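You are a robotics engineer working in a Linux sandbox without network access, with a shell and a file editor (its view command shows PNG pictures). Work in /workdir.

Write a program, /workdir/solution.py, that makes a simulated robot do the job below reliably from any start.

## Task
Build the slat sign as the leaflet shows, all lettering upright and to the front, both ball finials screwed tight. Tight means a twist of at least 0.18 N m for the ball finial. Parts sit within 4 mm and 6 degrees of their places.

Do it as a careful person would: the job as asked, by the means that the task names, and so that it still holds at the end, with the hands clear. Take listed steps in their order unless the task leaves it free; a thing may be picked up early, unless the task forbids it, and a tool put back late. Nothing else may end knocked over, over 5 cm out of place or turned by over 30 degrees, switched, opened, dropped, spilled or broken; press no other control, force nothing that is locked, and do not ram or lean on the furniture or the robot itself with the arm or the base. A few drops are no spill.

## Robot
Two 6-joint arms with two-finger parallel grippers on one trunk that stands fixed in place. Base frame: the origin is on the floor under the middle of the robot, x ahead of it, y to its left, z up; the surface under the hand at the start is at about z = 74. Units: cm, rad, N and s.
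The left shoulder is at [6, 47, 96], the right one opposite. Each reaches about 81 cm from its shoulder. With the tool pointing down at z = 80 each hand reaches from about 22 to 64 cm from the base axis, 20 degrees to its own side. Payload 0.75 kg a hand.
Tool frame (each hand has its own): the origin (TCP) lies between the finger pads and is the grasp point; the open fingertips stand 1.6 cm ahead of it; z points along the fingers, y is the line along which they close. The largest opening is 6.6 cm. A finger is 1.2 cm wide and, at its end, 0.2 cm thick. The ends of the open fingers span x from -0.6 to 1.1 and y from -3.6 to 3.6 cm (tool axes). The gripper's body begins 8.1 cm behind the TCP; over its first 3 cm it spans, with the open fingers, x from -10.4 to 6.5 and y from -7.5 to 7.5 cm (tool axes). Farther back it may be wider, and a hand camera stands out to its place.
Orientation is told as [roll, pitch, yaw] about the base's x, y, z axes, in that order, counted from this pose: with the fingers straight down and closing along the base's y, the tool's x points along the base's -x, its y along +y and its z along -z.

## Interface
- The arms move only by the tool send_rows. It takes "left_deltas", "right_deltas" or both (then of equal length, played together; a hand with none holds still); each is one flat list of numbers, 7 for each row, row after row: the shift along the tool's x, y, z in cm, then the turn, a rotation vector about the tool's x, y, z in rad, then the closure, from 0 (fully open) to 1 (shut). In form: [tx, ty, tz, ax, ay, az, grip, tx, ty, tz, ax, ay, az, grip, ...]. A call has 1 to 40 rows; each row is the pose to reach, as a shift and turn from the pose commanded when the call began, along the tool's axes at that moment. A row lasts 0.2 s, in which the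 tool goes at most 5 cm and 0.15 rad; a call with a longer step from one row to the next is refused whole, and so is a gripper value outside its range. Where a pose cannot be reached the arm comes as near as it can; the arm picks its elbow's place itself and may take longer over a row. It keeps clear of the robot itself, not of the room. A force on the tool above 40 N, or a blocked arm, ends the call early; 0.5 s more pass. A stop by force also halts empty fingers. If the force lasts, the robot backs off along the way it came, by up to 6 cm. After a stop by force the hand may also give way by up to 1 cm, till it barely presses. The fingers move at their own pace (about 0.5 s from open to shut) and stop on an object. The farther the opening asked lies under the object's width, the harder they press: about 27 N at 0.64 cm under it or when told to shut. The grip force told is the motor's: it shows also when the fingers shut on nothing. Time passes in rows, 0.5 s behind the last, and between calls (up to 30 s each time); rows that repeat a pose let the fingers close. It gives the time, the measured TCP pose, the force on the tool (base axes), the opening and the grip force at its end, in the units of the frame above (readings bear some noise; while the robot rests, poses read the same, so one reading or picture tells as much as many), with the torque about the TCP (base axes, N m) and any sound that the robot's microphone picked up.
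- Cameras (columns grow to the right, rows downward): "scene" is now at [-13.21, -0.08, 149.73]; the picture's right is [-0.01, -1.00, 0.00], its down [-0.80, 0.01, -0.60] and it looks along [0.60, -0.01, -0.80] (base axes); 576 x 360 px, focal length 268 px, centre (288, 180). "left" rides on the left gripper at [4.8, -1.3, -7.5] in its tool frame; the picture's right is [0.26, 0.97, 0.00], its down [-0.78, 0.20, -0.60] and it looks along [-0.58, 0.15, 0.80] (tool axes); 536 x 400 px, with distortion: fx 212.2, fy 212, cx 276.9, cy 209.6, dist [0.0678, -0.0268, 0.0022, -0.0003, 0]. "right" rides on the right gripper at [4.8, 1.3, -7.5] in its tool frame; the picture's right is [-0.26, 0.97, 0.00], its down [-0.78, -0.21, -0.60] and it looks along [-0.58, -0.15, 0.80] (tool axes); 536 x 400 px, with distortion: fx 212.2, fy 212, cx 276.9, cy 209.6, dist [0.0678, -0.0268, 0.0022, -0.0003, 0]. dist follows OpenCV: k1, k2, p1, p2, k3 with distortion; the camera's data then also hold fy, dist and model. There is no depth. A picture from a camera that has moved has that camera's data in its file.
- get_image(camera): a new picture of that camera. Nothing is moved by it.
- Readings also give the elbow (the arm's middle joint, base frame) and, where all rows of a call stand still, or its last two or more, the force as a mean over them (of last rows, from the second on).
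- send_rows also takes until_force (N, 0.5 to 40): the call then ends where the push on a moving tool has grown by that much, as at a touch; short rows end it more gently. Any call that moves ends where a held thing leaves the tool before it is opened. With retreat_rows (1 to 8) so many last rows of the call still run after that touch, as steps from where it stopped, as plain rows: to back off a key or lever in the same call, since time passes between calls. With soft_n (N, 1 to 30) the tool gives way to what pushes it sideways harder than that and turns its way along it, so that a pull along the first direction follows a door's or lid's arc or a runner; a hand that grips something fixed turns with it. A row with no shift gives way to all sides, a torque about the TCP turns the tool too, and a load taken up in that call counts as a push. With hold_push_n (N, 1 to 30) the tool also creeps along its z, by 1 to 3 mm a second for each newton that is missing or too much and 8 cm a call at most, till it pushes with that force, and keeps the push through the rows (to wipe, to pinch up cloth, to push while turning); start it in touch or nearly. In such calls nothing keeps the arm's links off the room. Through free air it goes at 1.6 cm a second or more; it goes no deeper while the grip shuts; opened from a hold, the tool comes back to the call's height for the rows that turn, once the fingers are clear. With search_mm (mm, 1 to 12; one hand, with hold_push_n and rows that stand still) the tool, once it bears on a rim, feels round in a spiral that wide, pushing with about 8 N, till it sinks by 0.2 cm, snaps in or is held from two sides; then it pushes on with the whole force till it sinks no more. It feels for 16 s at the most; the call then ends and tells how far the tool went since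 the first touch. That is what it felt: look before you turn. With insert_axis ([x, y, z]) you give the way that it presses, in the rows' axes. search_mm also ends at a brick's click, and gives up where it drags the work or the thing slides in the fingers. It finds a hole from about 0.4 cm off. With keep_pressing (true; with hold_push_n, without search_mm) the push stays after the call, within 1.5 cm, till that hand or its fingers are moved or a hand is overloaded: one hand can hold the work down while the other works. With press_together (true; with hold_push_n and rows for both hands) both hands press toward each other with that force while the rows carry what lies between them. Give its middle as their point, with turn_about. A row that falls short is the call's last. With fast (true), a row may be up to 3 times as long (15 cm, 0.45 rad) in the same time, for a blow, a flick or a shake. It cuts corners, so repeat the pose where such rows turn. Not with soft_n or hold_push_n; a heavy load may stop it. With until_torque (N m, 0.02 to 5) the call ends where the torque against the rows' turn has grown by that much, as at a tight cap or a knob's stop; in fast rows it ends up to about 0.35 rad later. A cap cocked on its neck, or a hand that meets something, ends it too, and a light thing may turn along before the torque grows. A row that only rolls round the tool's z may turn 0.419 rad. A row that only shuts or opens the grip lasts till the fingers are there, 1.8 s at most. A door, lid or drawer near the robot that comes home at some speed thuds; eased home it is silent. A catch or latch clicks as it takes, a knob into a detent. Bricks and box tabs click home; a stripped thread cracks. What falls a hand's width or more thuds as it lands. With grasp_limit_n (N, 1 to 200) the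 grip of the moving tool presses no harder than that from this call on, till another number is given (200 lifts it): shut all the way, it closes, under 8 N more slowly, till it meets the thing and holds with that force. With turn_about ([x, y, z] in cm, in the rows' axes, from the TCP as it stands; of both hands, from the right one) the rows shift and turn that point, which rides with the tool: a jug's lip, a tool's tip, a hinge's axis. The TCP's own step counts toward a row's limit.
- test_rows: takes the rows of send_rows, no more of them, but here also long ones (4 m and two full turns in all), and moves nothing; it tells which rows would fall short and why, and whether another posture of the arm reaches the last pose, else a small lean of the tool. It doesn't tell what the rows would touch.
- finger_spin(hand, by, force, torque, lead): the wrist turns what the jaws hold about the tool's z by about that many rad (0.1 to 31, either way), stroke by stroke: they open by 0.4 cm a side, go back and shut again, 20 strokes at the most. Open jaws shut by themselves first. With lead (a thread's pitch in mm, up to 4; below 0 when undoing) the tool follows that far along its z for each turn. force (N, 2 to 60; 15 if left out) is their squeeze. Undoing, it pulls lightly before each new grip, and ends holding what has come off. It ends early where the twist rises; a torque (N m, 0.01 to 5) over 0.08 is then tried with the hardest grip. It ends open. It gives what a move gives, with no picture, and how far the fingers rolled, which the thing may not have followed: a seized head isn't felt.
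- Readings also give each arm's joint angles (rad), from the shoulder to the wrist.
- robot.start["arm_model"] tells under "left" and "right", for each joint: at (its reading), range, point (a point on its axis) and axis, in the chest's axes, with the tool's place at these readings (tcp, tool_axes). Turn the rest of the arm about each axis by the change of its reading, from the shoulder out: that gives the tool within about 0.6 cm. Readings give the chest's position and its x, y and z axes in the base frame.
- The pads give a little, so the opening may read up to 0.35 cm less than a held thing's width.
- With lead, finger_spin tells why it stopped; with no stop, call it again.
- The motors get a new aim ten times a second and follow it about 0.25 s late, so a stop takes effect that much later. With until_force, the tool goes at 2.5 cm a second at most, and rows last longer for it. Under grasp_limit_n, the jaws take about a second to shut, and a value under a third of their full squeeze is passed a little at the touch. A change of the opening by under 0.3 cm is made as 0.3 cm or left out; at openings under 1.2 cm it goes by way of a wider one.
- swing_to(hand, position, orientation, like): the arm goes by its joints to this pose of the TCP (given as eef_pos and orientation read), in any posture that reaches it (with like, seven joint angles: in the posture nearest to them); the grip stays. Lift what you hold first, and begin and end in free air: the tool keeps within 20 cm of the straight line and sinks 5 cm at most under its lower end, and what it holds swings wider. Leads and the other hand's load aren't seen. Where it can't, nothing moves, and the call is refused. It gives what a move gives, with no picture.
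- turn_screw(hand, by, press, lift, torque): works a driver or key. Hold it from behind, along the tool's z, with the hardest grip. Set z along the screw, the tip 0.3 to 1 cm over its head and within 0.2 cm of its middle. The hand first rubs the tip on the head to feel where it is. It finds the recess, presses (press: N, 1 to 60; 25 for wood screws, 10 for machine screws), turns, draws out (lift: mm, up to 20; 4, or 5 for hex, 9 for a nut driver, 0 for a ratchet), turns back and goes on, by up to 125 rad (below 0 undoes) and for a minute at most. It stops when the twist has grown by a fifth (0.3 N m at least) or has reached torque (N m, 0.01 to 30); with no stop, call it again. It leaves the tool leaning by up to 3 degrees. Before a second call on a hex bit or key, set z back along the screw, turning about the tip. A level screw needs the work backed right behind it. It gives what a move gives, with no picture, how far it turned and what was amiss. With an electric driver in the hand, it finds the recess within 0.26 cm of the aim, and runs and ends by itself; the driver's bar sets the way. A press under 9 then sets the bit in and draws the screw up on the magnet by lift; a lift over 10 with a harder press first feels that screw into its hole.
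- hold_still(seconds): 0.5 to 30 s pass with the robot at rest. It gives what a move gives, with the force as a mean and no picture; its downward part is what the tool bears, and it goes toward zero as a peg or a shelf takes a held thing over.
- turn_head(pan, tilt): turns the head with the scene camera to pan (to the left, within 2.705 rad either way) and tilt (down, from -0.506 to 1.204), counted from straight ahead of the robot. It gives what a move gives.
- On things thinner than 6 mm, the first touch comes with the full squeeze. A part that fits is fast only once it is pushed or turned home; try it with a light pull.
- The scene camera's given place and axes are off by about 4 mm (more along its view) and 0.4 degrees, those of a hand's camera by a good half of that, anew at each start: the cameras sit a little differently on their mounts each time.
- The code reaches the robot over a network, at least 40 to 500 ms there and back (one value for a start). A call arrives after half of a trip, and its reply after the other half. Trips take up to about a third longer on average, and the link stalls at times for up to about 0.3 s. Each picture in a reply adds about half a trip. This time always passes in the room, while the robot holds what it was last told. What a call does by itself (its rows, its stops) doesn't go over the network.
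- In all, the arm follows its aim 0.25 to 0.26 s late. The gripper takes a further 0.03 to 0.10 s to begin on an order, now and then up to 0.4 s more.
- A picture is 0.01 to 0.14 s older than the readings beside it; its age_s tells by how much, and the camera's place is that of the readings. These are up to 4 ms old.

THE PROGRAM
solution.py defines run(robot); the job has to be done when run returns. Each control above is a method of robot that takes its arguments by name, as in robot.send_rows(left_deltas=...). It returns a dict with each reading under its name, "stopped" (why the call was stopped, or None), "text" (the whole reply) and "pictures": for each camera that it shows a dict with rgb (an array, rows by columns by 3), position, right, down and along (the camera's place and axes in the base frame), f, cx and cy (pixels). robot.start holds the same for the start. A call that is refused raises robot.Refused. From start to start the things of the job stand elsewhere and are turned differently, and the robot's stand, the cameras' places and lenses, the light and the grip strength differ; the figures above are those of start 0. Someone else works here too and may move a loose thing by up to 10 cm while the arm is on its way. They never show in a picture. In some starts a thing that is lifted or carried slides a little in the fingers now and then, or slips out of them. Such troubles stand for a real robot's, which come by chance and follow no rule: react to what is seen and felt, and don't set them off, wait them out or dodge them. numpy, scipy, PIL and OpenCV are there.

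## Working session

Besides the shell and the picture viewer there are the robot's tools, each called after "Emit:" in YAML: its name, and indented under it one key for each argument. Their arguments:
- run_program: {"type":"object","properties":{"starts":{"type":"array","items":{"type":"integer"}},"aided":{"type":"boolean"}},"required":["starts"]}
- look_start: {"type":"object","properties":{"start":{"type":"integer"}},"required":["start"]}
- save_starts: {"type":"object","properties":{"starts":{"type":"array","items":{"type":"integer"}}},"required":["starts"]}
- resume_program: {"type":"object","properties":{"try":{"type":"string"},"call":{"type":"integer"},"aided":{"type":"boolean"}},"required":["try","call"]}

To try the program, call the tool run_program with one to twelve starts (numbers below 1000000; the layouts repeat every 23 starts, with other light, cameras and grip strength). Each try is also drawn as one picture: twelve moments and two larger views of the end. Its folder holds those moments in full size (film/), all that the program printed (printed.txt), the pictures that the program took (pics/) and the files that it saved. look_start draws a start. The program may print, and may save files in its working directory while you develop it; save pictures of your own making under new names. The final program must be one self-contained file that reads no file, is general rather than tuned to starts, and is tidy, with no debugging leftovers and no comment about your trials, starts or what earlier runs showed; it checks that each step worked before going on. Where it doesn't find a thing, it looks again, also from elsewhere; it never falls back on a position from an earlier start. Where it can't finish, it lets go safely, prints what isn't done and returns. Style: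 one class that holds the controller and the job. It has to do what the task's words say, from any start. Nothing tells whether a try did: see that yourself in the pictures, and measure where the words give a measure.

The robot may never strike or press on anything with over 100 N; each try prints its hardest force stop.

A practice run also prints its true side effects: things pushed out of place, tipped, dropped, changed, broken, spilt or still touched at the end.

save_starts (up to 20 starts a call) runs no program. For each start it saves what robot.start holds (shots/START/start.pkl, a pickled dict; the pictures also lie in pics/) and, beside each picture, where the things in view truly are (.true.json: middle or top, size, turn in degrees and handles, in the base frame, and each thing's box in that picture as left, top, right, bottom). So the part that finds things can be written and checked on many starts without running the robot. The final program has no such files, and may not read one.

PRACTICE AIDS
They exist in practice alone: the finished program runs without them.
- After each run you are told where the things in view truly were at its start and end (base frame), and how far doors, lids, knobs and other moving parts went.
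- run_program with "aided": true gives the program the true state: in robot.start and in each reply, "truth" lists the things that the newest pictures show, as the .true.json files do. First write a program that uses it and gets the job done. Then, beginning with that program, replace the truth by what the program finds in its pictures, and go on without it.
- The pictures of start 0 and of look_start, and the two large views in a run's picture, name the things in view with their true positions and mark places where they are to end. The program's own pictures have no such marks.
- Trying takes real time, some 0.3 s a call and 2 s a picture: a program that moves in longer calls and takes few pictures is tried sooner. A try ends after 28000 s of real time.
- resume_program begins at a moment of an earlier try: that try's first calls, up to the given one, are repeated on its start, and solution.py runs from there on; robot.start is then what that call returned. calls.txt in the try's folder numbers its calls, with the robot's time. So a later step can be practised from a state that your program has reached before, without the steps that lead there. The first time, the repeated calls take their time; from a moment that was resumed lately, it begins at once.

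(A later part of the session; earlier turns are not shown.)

```bash
cd /workdir && cat src/55_find.py src/57_handle.py src/60_haul.py
```

```text
    # ------------------------------------------------------------------------- finding things

    def lookouts(self, arm):
        """Takes an arm's camera to a few places high over the work, and yields its views."""
        for x, y, z, heading, lean in LOOKOUTS:
            tool = shift(x, y * arm.side, z) @ leaning(heading * arm.side * DEG, lean * DEG)
            if self.travel(arm, self.posture(arm, tool)):
                yield self.picture(arm)
        self.park(arm)

    def survey(self):
        """Finds the kit from the head, then learns each arm's errors from what its camera sees."""
        for arm in self.arms:
            self.observe(arm.view, arm.fingers)
        for arm in self.arms:
            self.anchor(arm, (24, 52 * arm.side, 107))
        self.read(self.robot.turn_head(pan=0, tilt=0.85))
        view = self.picture()
        things = [self.spacer_rack, self.slat_rack, self.foot, self.post_rack, self.star_rack,
                  self.leaflet, self.rail, *self.finials]
        for thing in things:
            self.find(view, thing)
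        self.read_labels(view)
        for arm in self.arms:
            for view in self.lookouts(arm):
                seen = self.observe(view, [n for n in self.parts if among(n, self.things())])
                for thing in things:
                    if seen and not thing.known:
                        self.find(view, thing)
                self.read_labels(view)
        missing = [thing.name for thing in things if not thing.known]
        require(not missing, f"the {', '.join(missing)} could not be found")

    def read_labels(self, view):
        if self.foot.known:
            self.read_label(view)
        for rack, parts, colours in ((self.slat_rack, self.slats, SLATS),
                                     (self.star_rack, self.stars, STARS)):
            if rack.known and len(parts[0].colour) > 1:
                self.name_colours(view, parts, colours)

    def views_round(self, place):
        """Yields views of the table round a place: from the nearer hand, the head and the other hand."""
        for arm in sorted(self.arms, key=lambda arm: length(arm.hand.world[:3, 3] - place)):
            self.park(arm.other)
            heading, lean, spin, distance = grid(np.arange(0, 360, 30) * DEG, [0, 0.25, 0.5],
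                                                 np.arange(4) * np.pi / 2, [24, 30])
            eyes = pose(place) @ leaning(heading, lean, spin) @ shift(z=-distance) @ turn(Y, 20 * DEG)
            postures = self.posture(arm, eyes @ pose(-arm.lens[:3, 3]))
            costs = 8 * lean + 0.1 * distance + length(postures - arm.q)
            if any(self.travel(arm, postures[i]) for i in self.choose(arm, postures[:, None], costs, 2, 3)):
                self.grip(arm, OPEN)
                yield self.picture(arm)
            self.park(arm)
            yield self.picture()

    def seek(self, part):
        """Searches for a part that is not where it was: first round that place, and then all over."""
        thing = lineage(part)[-1]
        if not any(self.find(view, thing, 12) for view in self.views_round(thing.world[:3, 3])):
            views = itertools.chain([self.picture()], *map(self.lookouts, self.arms))
            require(any(self.find(view, thing) for view in views), f"the {thing.name} is lost")
        print('sought', thing.name, xyt(thing.world))

    def sees(self, arm, part):
        """Looks at a part and its neighbours with a hand's camera; tells whether it is in its place."""
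        near = [other for other in self.parts if other.parent is part.parent is not None]
        if not among(part, self.look(arm, near or [part])):
            return False
        spots = [point for point, _, weight in part.probes if weight > 0]
        tints = self.tints_at(self.view, part, spots) if part.colour else None
        return tints is None or likeness(tints, part.colour[0]).mean() > 0.3

    # ------------------------------------------------------------------------ taking the parts

    def hover(self, arm, tool, distance):
        """Goes to about this far behind a tool pose."""
        inward = unit((arm.base.world - tool)[:3, 3] * (1, 1, 0))
        draw, rise = grid([0, 2, 4, 7], [0, 3, -2])
        tools = pose(np.outer(draw, inward) + np.outer(rise, Z)) @ tool @ shift(z=-distance)
        postures = self.posture(arm, tools)
        return any(self.travel(arm, postures[i])
                   for i in self.choose(arm, postures[:, None], draw + np.abs(rise), 0.3, count=2))

    def come_near(self, arm, part, tool, opening):
        """Nears a part in two stages, and looks at each; tells whether the part is still there."""
        self.park(arm.other)
        self.grip(arm, opening or OPEN)
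        self.loosen(lineage(part)[-1], [0.15, 0.15, 0, 0, 0, 0.01])
        for distance in (11, 4.5):
            require(self.hover(arm, tool(), distance), f"there is no way to the {part.name}")
            if not self.sees(arm, part):
                self.seek(part)
                return False
        if not opening:
            self.grip(arm, 0)
        return True

    def plan(self, parts, seats, costs, rise):
        """The best (arm, part, hold, seat) to take one of these parts and lower it to one of these seats."""
        options = {}
        for arm, part in itertools.product(self.arms, parts):
            holds, room = part.holds, {"width": part.holds.opening, "ignore": arm.other.body}
            ways = part.world @ np.concatenate([holds.taken, shift(z=holds.lift) @ holds.taken[:, 2:]], 1)
            takes = self.choose(arm, self.posture(arm, ways), holds.costs, enough=0.3, count=200, **room)
            if takes:
                seat, hold = grid(np.arange(len(seats)), list(takes))
                ways = seats[seat, None] @ holds.held[hold]
                rises = shift(z=np.outer((rise + 0 * costs)[seat], [0.15, 0.4, 0.7, 1]))
                paths = self.posture(arm, np.concatenate([ways, rises @ ways[:, 2:]], 1))
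                totals = costs[seat] + np.tile(list(takes.values()), len(seats))
                for i, cost in self.choose(arm, paths, totals, enough=0.6, **room).items():
                    options[cost] = arm, part, hold[i], seat[i]
        require(options, f"no hand can take the {parts[0].name} to its place")
        self.cost = min(options)
        return options[min(options)]

    def close_on(self, arm, part, hold):
        """Goes the last bit to a part and grips it; tells whether the fingers met its width."""
        _, before, grasp = part.world @ part.holds.taken[hold]
        self.settle(arm, arm.hand, before, [TIP], 0.1)
        short = self.slide(arm, apply(grasp, TIP) - apply(arm.hand.world, TIP), apply(arm.hand.world, TIP))
        if length(short) > 0.15:
            short = self.slide(arm, short, apply(arm.hand.world, TIP))
        self.grip(arm, 0, grasp_limit_n=200)
        print('take', part.name, arm.name, 'short', short, 'width', arm.width)
        if abs(arm.width + 0.15 - part.holds.width) < 0.4:
            return True
        self.let_go(arm, part, hold)
        return False

    def take(self, arm, part, hold):
        """Grips a part and lifts it; tells whether it is in the hand."""
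        holds = part.holds
        if not self.come_near(arm, part, lambda: part.world @ holds.taken[hold, 2], holds.opening):
            return False
        if not self.close_on(arm, part, hold):
            return False
        off = twist(inv(holds.held[hold, 2] @ pose(TIP)) @ inv(part.world) @ arm.hand.world @ pose(TIP))
        self.put(arm.grasp, pose(TIP), SLIP, arm.hand)
        self.put(part, inv(holds.held[hold, 2] @ pose(TIP) @ untwist(off * (1, 0, 1, 0, 1, 0))), 0,
                 arm.grasp)
        arm.held = part
        self.slide(arm, holds.lift * Z, pace=0.8)
        seen = self.look(arm, [part])
        print('   held', len(seen), arm.width, twist(arm.grasp.rest))
        return True

    def let_go(self, arm, part, hold):
        """Opens the fingers and draws them off a part."""
        arm.held = None
        self.grip(arm, part.holds.opening)
        way = part.world @ part.holds.held[hold]
        self.slide(arm, (way[0] - way[2])[:3, 3], pace=1)

    def set_aside(self, part, arms):
        """Stands a part on the table out of the foot's way, where one of these arms reaches it from above."""
        for _ in range(6):
            x, y, yaw = grid(np.arange(26, 50, 2.0), np.arange(-45, 40, 2.5), np.arange(12) * np.pi / 6)
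            seats = np.concatenate([upright(x, y, TABLE, yaw), [part.world]])
            others = self.things(but=[self.table, part, *self.left.body, *self.right.body])
            points = apply(seats, part.shape.balls[:, :3])
            spans = np.min([length((seats - arm.base.world)[:, :2, 3]) for arm in arms], 0)
            flaws = (np.maximum(23 - np.abs(points[..., 1] - SITE[1]).min(1), 0)
                     + np.maximum(points[..., 0].max(1) - 42, 0) + np.maximum(spans - 50, 0))
            if flaws[-1] < 2 and part.world[2, 2] > 0.95:
                return
            room = gaps(points, others).min(1)
            costs = (np.where(flaws > 0, 30 + spans, 0) - room.clip(max=6))[room > 3.2]
            seats = seats[room > 3.2]
            arm, _, hold, seat = self.plan([part], seats, costs, 3)
            if self.take(arm, part, hold):
                self.set_down(arm, part, hold, seats[seat])
        raise RuntimeError(f"the {part.name} could not be set aside")

    def set_down(self, arm, part, hold, place):
        goal = self.posture(arm, shift(z=3) @ place @ inv(part.world) @ arm.hand.world)
        require(self.travel(arm, goal), f"there is no way to set the {part.name} down")
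        self.settle(arm, part, shift(z=1) @ place, [0 * Z], 0.4)
        print('down', self.slide(arm, (TABLE - 0.1 - part.world[2, 3]) * Z, free=False), self.reply[arm.name + '_ft_force'])
        self.lay(part, part.world, 0.2)
        self.let_go(arm, part, hold)
        if not self.sees(arm, part):
            self.seek(part)
        print('set', part.name, xyt(place), xyt(part.world))

    def clear_way(self):
        """Sets the rail aside, and each finial on the side of the arm that is to screw it on."""
        self.finials.sort(key=lambda part: -part.world[1, 3])
        self.set_aside(self.finials[1], [self.right])
        self.set_aside(self.finials[0], [self.left])
        self.set_aside(self.rail, self.arms)

    # ----------------------------------------------------------------------- hauling the foot

    def chart(self):
        """Works out what it costs to haul the foot to a good site, from each place and by each hole."""
        counts = 35, 33, 49
        places = CHART_CORNER + CHART_CELL * np.stack(grid(*map(np.arange, counts)), 1)
        frames = upright(*places.T[:2], TABLE, places[:, 2])
        others = self.things(but=[self.table, self.foot, *self.left.body, *self.right.body])
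        floor = np.stack(grid(np.arange(0, 90, 0.5), np.arange(-45, 45, 0.5), TABLE + 1.3), 1)
        free = np.minimum(gaps(floor, others), gaps(floor - Z, others)).reshape(180, 180)
        rim = np.stack(grid(np.linspace(-11.5, 11.5, 13), np.linspace(-4.25, 4.25, 5), 0), 1)
        rim = rim[(np.abs(rim[:, 0]) > 11) | (np.abs(rim[:, 1]) > 4)]
        room = map_coordinates(free, (2 * apply(frames, rim) + 90 * Y).T[:2], order=1, mode="nearest")
        crowding = 4 * np.maximum(2 - room.min(0).reshape(counts), 0) ** 2
        holes = apply(frames, np.outer([-1, 1], POST_X * X))
        spans = np.min([length((holes - arm.base.world[:3, 3])[..., :2]).T for arm in self.arms], 0)
        tolls = 1 + crowding + 0.3 * np.maximum(spans - 64, 0).reshape(2, *counts) ** 2
        values = [np.minimum(unrest(places).reshape(counts) + crowding, 500)] * 2
        for k in [0, 1] * 45:
            ends, risks = hauled(places[:, None], 2 * k - 1, HAULS[:12])
            onward = (charted(tolls[k] + values[k], ends) + risks).min(1).reshape(counts)
            values[k] = np.minimum(values[k], onward)
            values[1 - k] = np.minimum(values[1 - k], values[k] + tolls[k] + 4)
        return SimpleNamespace(crowding=crowding, tolls=tolls, values=values)

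    def next_haul(self, chart, pinned, slack):
        """The hole to draw next and the places that the foot is to pass, or None if it may stay."""
        start = np.r_[self.foot.world[:2, 3], yaw_of(self.foot.world)][None]
        steps = np.stack(grid(HAULS[:-1], HAULS, HAULS))
        least, best = (unrest(start) + charted(chart.crowding, start))[0] - slack, None
        for k, hole in enumerate((-1, 1)):
            places, costs = [start], (hole != pinned) * (charted(chart.tolls[k], start) + 4)
            for step in steps:
                ends, risks = hauled(places[-1], hole, step)
                costs = costs + (charted(chart.tolls[k], ends) + risks - 0.3) * np.abs(step) / 3
                places.append(ends)
            costs += np.minimum(charted(chart.values[k], ends),
                                unrest(ends) + charted(chart.crowding, ends))
            costs += 0.3 * np.abs(np.diff(steps, axis=0)).sum(0) / 3
            if costs.min() < least:
                x, y, yaw = np.array([at[costs.argmin()] for at in places[1:3]]).T
                least, best = costs.min(), (hole, upright(x, y, TABLE, yaw))
        return best

    def pin(self, arm, foot, hole, spin):
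        """The tool's poses with its shut fingertips in a hole of the foot, from corner to corner."""
        tips = (foot @ shift(hole * POST_X, 0, FOOT_HEIGHT - 0.55))[..., :3, 3]
        out = (tips - arm.base.world[:3, 3]) * (1, 1, 0)
        lean = np.arcsin(np.clip((length(out) - 56) / 22, 0, 0.8))
        return (pose(tips, rot(np.cross(unit(out), Z) * lean[..., None]))
                @ leaning(yaw_of(foot) + spin, 0) @ pose(0.15 * X - TIP))

    def hook(self, hole, way):
        """Sets shut fingertips into a hole of the foot; returns the arm and its spin if they are in."""
        foot, spins, options = self.foot, (np.arange(4) + 0.5) * np.pi / 2, {}
        for arm in self.arms:
            tools = self.pin(arm, np.array([foot.world, *way]), hole, spins[:, None])
            paths = self.posture(arm, shift(z=1.2) @ tools)
            costs = 8 * paths[:, -1, 1] + np.abs(paths[:, -1, 5])
            for i, cost in self.choose(arm, paths, costs, enough=0.3, width=0, ignore=[
                    foot, *arm.other.body]).items():
                options[cost] = arm, spins[i]
        require(options, "no hand reaches the foot")
        arm, spin = options[min(options)]
        if not self.come_near(arm, foot, lambda: self.pin(arm, foot.world, hole, spin), 0):
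            return None
        goal = self.pin(arm, foot.world, hole, spin)
        self.settle(arm, arm.hand, shift(z=1) @ goal, [TIP], 0.08)
        self.slide(arm, -Z, free=False)
        self.press(arm, -PIN_PRESS * Z)
        if self.look(arm, [foot]) and self.is_hooked(arm, hole):
            return arm, spin
        return self.unhook(arm)

    def is_hooked(self, arm, hole):
        tip = apply(inv(self.foot.world) @ arm.hand.world, TIP) - (hole * POST_X, 0, FOOT_HEIGHT)
        return length(tip[:2]) < 0.8 and tip[2] < -0.05

    def unhook(self, arm):
        self.press(arm, 0 * Z)
        self.slide(arm, 3 * Z, pace=1)

    def haul_foot(self):
        """The foot is too wide to grip. It is drawn to the site by its holes, one at a time."""
        foot, chart, hooked, pinned, friction = self.foot, self.chart(), None, 0, 10.0
        for count in range(45):
            hole, way = self.next_haul(chart, pinned if hooked else 0, 2 + 0.3 * count) or (0, None)
            if hooked:
                arm, spin = hooked
                path = hole == pinned and self.posture(arm, self.pin(arm, way, hole, spin))
                if hole != pinned or not self.choose(arm, path[None], 0, ignore=[foot]):
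                    hooked = self.unhook(arm)
            if not hole:
                return
            if not hooked:
                hooked, pinned = self.hook(hole, way), hole
                continue
            start, goal = apply(np.array([foot.world, way[-1]]), [hole * POST_X * X])[:, 0]
            self.follow(arm, path, 0.7, friction * unit(goal - start) - PIN_PRESS * Z)
            step = (apply(arm.hand.world, TIP) - start) * (1, 1, 0)
            friction = np.clip(friction + 3 * (goal - start - step) @ unit(goal - start), 3, 20)
            place = np.r_[foot.world[:2, 3], yaw_of(foot.world)]
            for _ in range(4):
                place, _ = hauled(place, hole, (step[0] + 1j * step[1]) / 4)
            self.lay(foot, upright(*place[:2], TABLE, place[2]), 0.7)
            print('haul', hole, arm.name, goal - start, step, friction, xyt(foot.world))
            if not (self.look(arm, [foot]) and self.is_hooked(arm, hole)):
                hooked = self.unhook(arm)
                self.seek(foot)
            print('   ', xyt(foot.world), apply(inv(self.foot.world) @ arm.hand.world, TIP), self.reply[arm.name + '_ft_force'])
        raise RuntimeError("the foot did not get to the site")
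```

```bash
cd /workdir && cat src/70_job.py; cat tools/harness.py tools/res.sh tools/dbg.sh tools/build.py tools/sub.py; cat tmp/x3.py; ls; ls tries 2>/dev/null | tail -5
```

```text
    # ---------------------------------------------------------------------- fitting the parts

    def vantage(self, arm, part, supports, points):
        """The posture in which an arm's camera best shows how these points of a part lie to its supports."""
        places = apply(part.world, points)
        aim, heading, lean, spin, distance = grid(
            np.arange(len(places) + 1), np.arange(0, 360, 20) * DEG, np.arange(40, 90, 15) * DEG,
            np.arange(4) * np.pi / 2, [14, 18, 23])
        sights = pose(np.r_[places, [places.mean(0)]][aim]) @ leaning(heading, lean, spin)
        eyes = sights @ shift(z=-distance)
        postures = self.posture(arm, eyes @ turn(Y, 12 * DEG) @ pose(-arm.lens[:3, 3]))
        costs = (0.1 * distance + 0.5 * np.abs(postures[:, [3, 5]]).sum(1) + 3 * self.random.random(len(aim))
                 + np.maximum(10 - gaps(eyes[:, :3, 3], [part, *supports]), 0))
        options = list(self.choose(arm, postures[:, None], costs, need=1.2, enough=2, count=30))
        require(options, f"no camera gets a view of the {part.name}")
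        nearest = [min(supports, key=lambda node: gaps(place, [node])) for place in places]
        misses = np.concatenate([np.c_[np.eye(3), np.cross(place, np.eye(3))][:2]
                                 @ (self.motion(part) - self.motion(support))
                                 for place, support in zip(places, nearest)])
        q, cov, nodes, doubts = arm.q, self.cov.copy(), [part, *supports], []
        for node in (arm.hand, arm.other.hand):
            self.loosen(node, WOBBLE)
        for arm.q in postures[options]:
            self.refresh()
            marks = marks_of(arm.view, nodes, self.blockers())
            rows = np.zeros((0, len(cov)))
            if len(marks.owner):
                motions = np.array([self.motion(node) for node in nodes]) - self.motion(arm.camera)
                rows = np.einsum("nk,nka,nam->nm", marks.normals, trace(arm.view, marks)[1],
                                 motions[marks.owner], optimize=True)
                rows *= np.sqrt(marks.trust)[:, None]
            across = misses @ self.cov @ rows.T
            doubts.append(np.trace(misses @ self.cov @ misses.T - across @ np.linalg.solve(
                np.eye(len(rows)) + rows @ self.cov @ rows.T, across.T)))
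        arm.q, self.cov = q, cov
        self.refresh()
        print('vantage', np.sqrt(np.sort(doubts)[[0, len(doubts) // 2]] / len(places)) * 10, [v[options[np.argmin(doubts)]] for v in (aim, heading / DEG, lean / DEG, spin / DEG, distance)])
        return postures[options[np.argmin(doubts)]]

    def misses(self, part, joint, frame):
        """How far the points of a part that count lie from their places at a frame, in its axes."""
        return apply(inv(frame) @ part.world, joint.points) - joint.points

    def watch(self, arm, part, joint):
        """Looks at a part and its supports; tells whether they show as expected."""
        for post in self.posts:
            if among(post, joint.supports):
                self.loosen(post, [0, 0, 0, 0.002, 0.002, 0])
        seen = self.look(arm, [part, *joint.supports])
        print('#', self.robot.n(), 'seen', len(seen), self.misses(part, joint, joint.seat() @ joint.way).round(2).tolist(), self.doubt(part, joint.supports[0])[:3] * 10)
        return among(part, seen) and len(seen) > 1

    def enter(self, arm, part, joint):
        """Lines a part up over its entry while the other hand's camera watches, and starts it in."""
        def entry():
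            return joint.seat() @ shift(z=joint.depth) @ joint.way

        def over():
            return entry() @ shift(z=joint.over) @ flip @ joint.tilt @ flip

        flip = turn(Z, [0, np.pi])
        goals = self.posture(arm, shift(z=1.2) @ over() @ inv(part.world) @ arm.hand.world)
        flip, goal = flip[goals[:, 2].argmax()], goals[goals[:, 2].argmax()]
        require(self.travel(arm, goal), f"there is no way to the place of the {part.name}")
        self.loosen(arm.grasp, SLIP)
        self.loosen(self.foot, [0.15, 0.15, 0, 0, 0, 0.01])
        self.watch(arm, part, joint)
        self.grip(arm.other, OPEN)
        for attempt in range(6):
            if attempt % 2 == 0:
                self.travel(arm.other, self.vantage(arm.other, part, joint.supports, joint.points))
            self.watch(arm.other, part, joint)
            for _ in range(4):
                print('   settle', self.settle(arm, part, over(), joint.points, 0.7 * joint.play, 0.015))
                self.watch(arm.other, part, joint)
                if length(self.misses(part, joint, over())[:, :2]).max() < joint.play:
                    break
            for point in joint.path:
                middle = apply(part.world, joint.points).mean(0)
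                goal = apply(entry() @ flip @ pose(point) @ joint.tilt @ flip, joint.points).mean(0)
                print('   path', self.slide(arm, goal - middle, middle, 0.25, free=False), self.reply[arm.name + '_ft_force'])
            self.loosen(arm.grasp, SLIP)
            seen = self.watch(arm.other, part, joint)
            depths = -self.misses(part, joint, entry())[:, 2]
            print('in', depths)
            if seen and depths.min() > 0.45:
                return True
            self.slide(arm, (joint.over + 0.3 + max(depths.max(), 0) - joint.path[-1][2] * 0.3) * Z, free=False)
        return False

    def mount(self, parts, joint):
        """Takes one of these parts and sets it in its place."""
        for _ in range(4):
            drops = joint.ways[:, 2, 3]
            arm, part, hold, k = self.plan(parts, joint.seat() @ joint.ways, 3 * drops,
                                           joint.depth + joint.over + 2 - drops)
            print('plan', part.name, arm.name, hold, twist(part.holds.held[hold, 2] @ pose(TIP)), joint.ways[k, 2, 3], self.cost)
            if self.take(arm, part, hold):
                break
        joint.way = pose(axes=joint.ways[k, :3, :3])
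        require(self.enter(arm, part, joint), 'no entry')
        self.finish(arm, part, hold, joint, drops[k])
        self.built.append(part)
        save(self, f'{len(self.built)}')

    def finish(self, arm, part, hold, joint, drop):
        goal = joint.seat() @ joint.way @ shift(z=drop)
        if joint.over > STUD:
            self.park(arm.other)
            self.steer(arm, shift(z=0.4) @ goal @ inv(part.world) @ arm.hand.world)
        middle = apply(part.world, joint.points).mean(0)
        step = apply(goal, joint.points).mean(0) - middle
        print('down', self.slide(arm, step * Z, middle, 0.3, free=False), self.reply[arm.name + '_ft_force'], self.misses(part, joint, goal).round(2).tolist())
        if joint.push:
            print('push', self.press(arm, -joint.push * Z, middle), self.reply[arm.name + '_ft_force'], self.press(arm, -2 * Z, middle))
        if among(part, self.finials):
            self.screw(arm, part, joint.parent)
        self.put(part, inv(joint.parent.world) @ joint.seat() @ joint.way, joint.sigma, joint.parent)
        self.let_go(arm, part, hold)
        self.travel(arm, self.vantage(arm, part, joint.supports, joint.points))
        self.watch(arm, part, joint)
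        print('after', twist(inv(joint.seat() @ joint.way) @ part.world) * np.repeat([1, 1 / DEG], 3))

    def steady(self, arm, post):
        """Grips a post of the sign from outside; returns the hold."""
        holds = post.holds
        for _ in range(3):
            best = self.choose(arm, self.posture(arm, post.world @ holds.held), holds.costs,
                               width=holds.opening)
            require(best, "no hand can hold the sign")
            hold, = best
            self.grip(arm, holds.opening)
            if (self.hover(arm, post.world @ holds.held[hold, 2], 5)
                    and self.look(arm, [post, self.foot]) and self.close_on(arm, post, hold)):
                return hold
        raise RuntimeError("the sign could not be held")

    def screw(self, arm, finial, post):
        """Turns a finial home stroke by stroke, while the other hand keeps the sign from turning along."""
        far, = (other for other in self.posts if other is not post)
        hold = self.steady(arm.other, far)
        self.hang(finial, post)
        arm.held = None
        self.press(arm, 0 * Z)
        for stroke in range(14):
            self.grip(arm, 5)
            self.roll(arm, -STROKE / 2 - arm.q[5])
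            self.loosen(self.foot, [0.05, 0.05, 0, 0, 0, 0.004])
            self.loosen(post, [0, 0, 0, 0.003, 0.003, 0])
            self.loosen(finial, [0.02, 0.02, 0.1, 0.003, 0.003, 0])
            seen = self.look(arm, [finial, post, self.rail])
            ms = []
            for _ in range(3):
                miss = apply(finial.world, 2.3 * Z) - arm.hand.world[:3, 3]
                ms.append(miss)
                require(length(miss) < 1.2, 'lost')
                if length(miss * (1, 1, 0.5)) < 0.12:
                    break
                self.slide(arm, miss)
            self.grip(arm, 0, grasp_limit_n=14)
            done = self.roll(arm, STROKE, 0.2, until_torque=0.15)
            print(stroke, len(seen), *ms, arm.width, finial.rest[2, 3] - POST_HEIGHT - RAIL_HEIGHT, arm.q[5], self.reply[arm.name + '_torque'])
            if not done:
                break
            finial.rest = shift(z=-STROKE / 2 / np.pi * PITCH) @ finial.rest
        save(self, 'seated')
        for i in range(14):
            if arm.q[5] > 2.85: break
            self.roll(arm, 0.03 if i < 8 else 0.1)
            print(arm.q[5], self.reply[arm.name + '_torque'], self.reply[arm.name + '_grasp_force'], arm.width, (joints_for(arm.side, arm.aim)[5] - arm.q[5]) * 1000, self.reply[arm.other.name + '_ft_force'])
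            if abs(self.reply[arm.name + '_torque'][2]) > 0.5 or self.reply['stopped']: break
        self.let_go(arm.other, far, hold)

    def gate(self, height):
        """The frame midway between the two posts, at this height over the foot."""
        left, right = sorted((apply(post.world, height * Z) for post in self.posts),
                             key=lambda point: point @ self.foot.world[:3, 0])
        return upright(*(left + right) / 2, np.arctan2(*(right - left)[1::-1]))

    def steps(self):
        """The leaflet's steps, each as the parts that will do and the joint that takes one of them."""
        def joint(parent, seat, depth, points, play, sigma, **extra):
            return SimpleNamespace(**{
                "parent": parent, "seat": seat, "depth": depth, "points": np.array(points, float),
                "play": play, "sigma": sigma, "supports": [parent], "ways": np.eye(4)[None], "push": 0,
                "over": 0.4, "tilt": np.eye(4), "path": [-Z], **extra})

        foot, rail, flips = self.foot, self.rail, turn(Z, [0, np.pi])
        for x, yaw in ((POST_X, np.pi), (-POST_X, 0)):
            yield self.posts, joint(
                foot, lambda: foot.world @ upright(x, 0, FOOT_HEIGHT, yaw), TENON, [-TENON * Z], 0.06,
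                [0.03, 0.03, 0.05, 0.01, 0.01, 0.02], push=12)
        level, drops = 0.0, shift(z=np.arange(0.2, 10, 0.7))
        for slat in self.slats:
            for parts, height, ways in ((self.spacers, SPACER_HEIGHT, np.concatenate(drops[:, None] @ flips)),
                                        ([slat], SLAT_HEIGHT, drops)):
                yield parts, joint(
                    foot, lambda: self.gate(POST_HEIGHT) @ shift(z=level - POST_HEIGHT), POST_HEIGHT - level,
                    [-8.4 * X, 8.4 * X], 0.12, [0.1, 0.1, 0.2, 0.015, 0.015, 0.004], supports=self.posts,
                    ways=ways, over=STUD + 0.4, tilt=shift(8.4) @ turn(Y, 4 * DEG) @ shift(-8.4),
                    path=[(0, 0, 0.8), (-0.33, 0, -0.4), (0.25, 0, -0.7), (0.2, 0, -2.1)])
                level += height
        yield [rail], joint(foot, lambda: self.gate(POST_HEIGHT), STUD, [-POST_X * X, POST_X * X], 0.08,
                            [0.1, 0.1, 0.1, 0.01, 0.005, 0.008], supports=self.posts, ways=flips, push=8)
        for post in self.posts:
            yield self.finials, joint(
                post, lambda: post.world @ shift(z=POST_HEIGHT + RAIL_HEIGHT), STUD - RAIL_HEIGHT,
                [0 * Z], 0.06, [0.05, 0.05, 0.2, 0.01, 0.01, 0], supports=[post, rail],
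                ways=turn(Z, np.arange(8) * np.pi / 4))
        for star, x in zip(self.stars, (-STAR_PITCH, 0, STAR_PITCH)):
            yield [star], joint(
                rail, lambda: self.front(rail) @ shift(x, 0, RAIL_HEIGHT), 1.1, [-1.1 * Z], 0.05,
                [0.03, 0.03, 0.1, 0.02, 0.02, 0.04], push=10)

    def front(self, part):
        """The frame of a part that is the same both ways round, turned to face as the foot does."""
        return part.world @ turn(Z, np.pi * (part.world[:3, 0] @ self.foot.world[:3, 0] < 0))

    def assemble(self, stop=99):
        for k, (parts, joint) in enumerate(self.steps()):
            if len(self.built) <= k < stop:
                self.mount([part for part in parts if not among(part, self.built)], joint)
import pickle, time, traceback, os, glob
np.set_printoptions(precision=2, suppress=True, linewidth=200)
import builtins
def print(*a):
    with open('dbg.txt','a') as f: builtins.print(*[round(float(x),3) if isinstance(x,(float,np.floating)) else x for x in a],file=f)
class Recorder:
    def __init__(s, robot):
        s.robot=robot; s.start=robot.start; s.Refused=robot.Refused; s.log=[('start',{},robot.start)]; s.truth={}; s.base=0
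    def __getattr__(s, name):
        f=getattr(s.robot,name)
        def call(**kw):
            try: r=f(**kw)
            except s.Refused as e:
                s.log.append((name,kw,'REFUSED '+str(e))); print('#',s.n(),name,'REFUSED',e); raise
            c=dict(r)
            if r.get('pictures'): c['pictures']={k:{**p,'rgb':cv2.imencode('.png',np.asarray(p['rgb']))[1]} for k,p in r['pictures'].items()}
            s.log.append((name,kw,c))
            if r.get('truth'): s.truth=r['truth']
            if r.get('stopped'): print('#',s.n(),name,'STOPPED',r['stopped'])
            extra=[l for l in r.get('text','').split('\n') if l and 'allow a turn' not in l and not l.startswith(('clock','left_','right_','chest','head pan','taken','stops so far','stopped in'))]
            if extra: print('#',s.n(),name,' | '.join(extra)[:400])
            return r
        return call
    def n(s): return s.base+len(s.log)-1
def state(b):
    d={k:v for k,v in b.__dict__.items() if k not in('robot','view','reply') and not callable(v)}
    for a in b.arms: a.view.rgb=a.view.image=a.view.oriented=a.view.tints=None
    return d
def save(b,tag):
    pickle.dump((b.robot.n(),state(b)),open(f'cp_{tag}.pkl','wb')); print('== checkpoint',tag,'call',b.robot.n(),'cpu',round(time.process_time()))
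def load(robot,run,tag):
    n,d=pickle.load(open(f'/workdir/runs/{run}/cp_{tag}.pkl','rb'))
    b=SignBuilder(SimpleNamespace(start=pickle.load(open('/workdir/shots/0/start.pkl','rb'))))
    views=[a.view for a in b.arms]; fresh=b.nodes; b.__dict__.update(d); b.robot=robot; robot.base=n
    for a,v in zip(b.arms,views):
        if a.view is None: a.view=v; v.camera=a.camera
    for old,new in zip(b.nodes,fresh):
        old.shape=new.shape; old.probes=new.probes
        for k,v in new.__dict__.items():
            if k=='holds' or not hasattr(old,k): setattr(old,k,v)
    return b
def trace_views(b):
    """Saves an overlay of each hand picture after the fit."""
    inner=b.observe
    def observe(view,nodes,search=True):
        out=inner(view,nodes,search); s=2
        im=cv2.resize(view.rgb[:,:,::-1].astype(np.uint8),None,fx=s,fy=s,interpolation=cv2.INTER_CUBIC)
        nodes=[n for n in nodes if len(n.shape.edges)]
        m=marks_of(view,nodes,b.blockers()) if nodes else None
        if m is not None and len(m.owner):
            for p,o in zip(trace(view,m)[0],m.owner): cv2.circle(im,tuple((((p+.5)*s-.5)*16).astype(int)),6,(255,255,0) if among(nodes[o],out) else (255,0,255),-1,cv2.LINE_AA,4)
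        cv2.imwrite(f'v{b.robot.n():04d}.jpg',im,[cv2.IMWRITE_JPEG_QUALITY,88])
        return out
    b.observe=observe
def run(robot):
    r=robot if getattr(robot,'replay',False) is True else Recorder(robot); t0=time.process_time()
    try: main(r)
    except Exception: print(traceback.format_exc()[-1200:]); builtins.print(traceback.format_exc()[-200:])
    finally:
        print('calls',r.n(),'cpu',round(time.process_time()-t0))
        if r is not robot: pickle.dump(r.log,open('log.pkl','wb'))
def tru(robot,name,k=0):
    t=[t for t in robot.truth if t['name']==name] if robot.truth else []
    return (t[k]['centre'],t[k].get('yaw')) if len(t)>k else None
def xyt(T): return np.r_[T[:3,3],yaw_of(T)/DEG]
#!/bin/bash
# res.sh RUN TAG "python statements"  -> builds solution.py that resumes from that checkpoint
cd /workdir; d=$(basename $(ls -d runs/$1* | head -1))
printf "def main(robot):\n    b=load(robot,'$d','$2'); trace_views(b)\n    $3\n" > tmp/xr.py
python tools/build.py tmp/xr.py >/dev/null; echo $d $(grep "checkpoint $2 " runs/$d/dbg.txt runs/$d/printed.txt -h)
#!/bin/bash
cd /workdir; d=$(ls -d runs/${1}* | tail -1); echo $d; sed 's/np.float64//g; s/np.int64//g; s/  */ /g; s/\[ /[/g; s/ \]/]/g; s/-0\. /0 /g' $d/dbg.txt | cut -c1-${W:-220}
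import sys,glob
src=''.join(open(f).read() for f in sorted(glob.glob('/workdir/src/*.py')))
if len(sys.argv)>1: src+='\n\n'+open('/workdir/tools/harness.py').read()+'\n\n'+open(sys.argv[1]).read()
open('/workdir/solution.py','w').write(src)
compile(src,'solution','exec'); print(len(src.splitlines()),'lines')
def sub(f,a,b):
    f='/workdir/src/'+f; s=open(f).read(); assert s.count(a)==1,(f,a,s.count(a)); open(f,'w').write(s.replace(a,b))
def main(robot):
    b=SignBuilder(robot); trace_views(b)
    b.survey(); save(b,'survey')
    b.clear_way(); save(b,'clear')
    b.haul_foot(); save(b,'haul'); print(xyt(b.foot.world))
old
pics
runs
shots
solution.py
src
start0
tmp
tools
```

```bash
cd /workdir && ls runs | tail -12; ls runs/035*/ ; ls runs/035*/film; df -h . | tail -1; W=200 tools/dbg.sh 035 | head -120
```

```text
024_start0
025_start0
026_start0
027_start0
028_start0
029_start0
030_start0
031_start0
032_start0
033_start0
034_start0
035_start0
calls.txt
cp_16.pkl
cp_17.pkl
cp_18.pkl
dbg.txt
film
film.png
log.pkl
pics
printed.txt
solution.py
v0626.jpg
v0628.jpg
v0637.jpg
v0639.jpg
v0642.jpg
v0651.jpg
v0653.jpg
v0655.jpg
v0664.jpg
v0668.jpg
v0670.jpg
v0677.jpg
v0682.jpg
v0684.jpg
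v0690.jpg
v0692.jpg
v0696.jpg
v0702.jpg
v0704.jpg
v0706.jpg
v0711.jpg
v0713.jpg
v0721.jpg
v0726.jpg
v0728.jpg
v0734.jpg
v0736.jpg
v0740.jpg
v0746.jpg
v0748.jpg
v0755.jpg
00_1361s.png
01_1361s.png
02_1433s.png
03_1433s.png
04_1433s.png
05_1511s.png
06_1511s.png
07_1596s.png
08_1596s.png
09_1596s.png
10_1637s.png
11_1637s.png
/dev/vda        252G  2.3G   79G   3% /
runs/035_start0
plan red star right 233 [0. 0 1.3 -3.13 0. 0.27] 0.0 5.411
take red star right short [-0.05 0.04 -0.2] width 0.68
 held 1 0.68 [0.16 0. 1.55 0 0.01 0.]
# 639 seen 2 [[-0.03, 0.28, 2.29]] [0.64 0.39 1.23]
vantage [0.7 0.82] [(1), (239.99999999999997), (55.0), (180.0), (18)]
# 642 seen 2 [[0.01, 0.06, 2.21]] [0.44 0.33 0.39]
 settle 0.04
# 651 seen 2 [[-0.01, 0.03, 1.59]] [0.47 0.34 0.4]
 path [-0.06 -0.21 -0.87] [2.9, 6.0, 8.5]
# 653 seen 2 [[-0.16, 0.08, 0.94]] [0.82 0.53 0.67]
in [0.16]
# 655 seen 2 [[-0.23, 0.1, 1.7]] [0.78 0.52 0.64]
 settle 0.137
# 664 seen 2 [[-0.11, 0.04, 1.56]] [0.79 0.53 0.62]
 settle 0.033
# 668 seen 2 [[0.03, 0.03, 1.5]] [0.74 0.49 0.58]
 path [0.06 0.04 -0.21] [5.2, 9.0, 2.3]
# 670 seen 2 [[0.02, -0.08, 0.34]] [0.92 0.6 0.78]
in [0.76]
down [0.06 0.08 -0.17] [3.9, 10.4, 2.9] [[0.1, -0.15, 0.17]]
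push [-0.06 -0.2 -0.41] [1.4, 2.0, 9.8] [0.01 0.02 -0.]
vantage [0.38 0.43] [(1), (20.0), (55.0), (180.0), (14)]
# 677 seen 2 [[-0.01, 0.01, -0.09]] [0.24 0.29 0.26]
after [-0.01 0. -0.09 0.53 -0.11 0.16]
== checkpoint 16 call 677 cpu 4
plan white star right 211 [0. 0. 1.3 3.14 0 0.] 0.0 4.712
take white star right short [-0.06 0.06 -0.04] width 0.72
 held 1 0.72 [0.21 0 1.56 0 0. 0.]
# 692 seen 2 [[0.22, 0.11, 2.21]] [1.15 0.43 1.6]
vantage [0.72 0.86] [(1), (340.0), (70.0), (180.0), (14)]
# 696 seen 2 [[0.2, -0.14, 2.47]] [0.35 0.41 0.26]
 settle 0.025
# 702 seen 2 [[-0.01, 0.03, 1.45]] [0.35 0.52 0.25]
 path [-0.04 -0.03 -1.06] [2.7, 6.7, 6.8]
# 704 seen 2 [[0.01, 0.08, 1.16]] [0.42 0.73 0.29]
in [-0.06]
# 706 seen 2 [[0.11, 0.09, 2.34]] [0.39 0.7 0.27]
 settle 0.032
# 711 seen 2 [[0.01, 0.02, 1.56]] [0.38 0.68 0.27]
 path [0.04 -0.07 0.13] [2.7, 7.7, 3.6]
# 713 seen 2 [[-0.01, 0.01, -0.05]] [0.45 0.82 0.35]
in [1.15]
down [-0.04 -0.04 0.03] [0.9, 0.6, 2.0] [[-0.05, 0.06, -0.03]]
push [0. 0 -0.01] [-2.4, -3.9, 9.2] [0. 0.01 0.]
vantage [0.39 0.42] [(1), (119.99999999999999), (40.0), (180.0), (18)]
# 721 seen 2 [[-0.01, 0.01, -0.04]] [0.28 0.21 0.52]
after [-0.01 0.03 -0.04 -1.04 -0.15 0.09]
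== checkpoint 17 call 721 cpu 8
plan blue star right 63 [0. 0. 1.3 0 -3.05 -0.] 0.0 5.474
take blue star right short [-0.08 -0.14 -0.53] width 0.72
 held 1 0.72 [0.08 0 1.53 -0.01 0. 0.]
# 736 seen 1 [[-0.07, 0.19, 2.54]] [2.06 1.82 1.81]
vantage [0.87 1.37] [(1), (340.0), (70.0), (180.0), (14)]
# 740 seen 2 [[-0.04, 0.19, 2.82]] [0.71 1. 0.44]
 settle 0.015
# 746 seen 2 [[-0.04, 0.01, 1.55]] [0.53 0.82 0.38]
 path [-0.06 -0.09 -0.03] [1.1, 3.8, 0.8]
# 748 seen 2 [[-0.04, 0.09, 0.05]] [0.55 0.87 0.4]
in [1.05]
down [-0.03 -0.03 -0.04] [1.5, 2.3, 2.0] [[-0.07, 0.13, 0.03]]
push [-0.15 -0.18 -0.14] [-2.0, -2.1, 8.7] [-0.05 0.01 0.01]
vantage [0.39 0.42] [(1), (119.99999999999999), (40.0), (90.0), (18)]
# 755 seen 2 [[0.0, -0.01, -0.09]] [0.27 0.22 0.5]
after [0. 0 -0.09 -0.09 -0.06 0.26]
== checkpoint 18 call 755 cpu 11
calls 755 cpu 11
```

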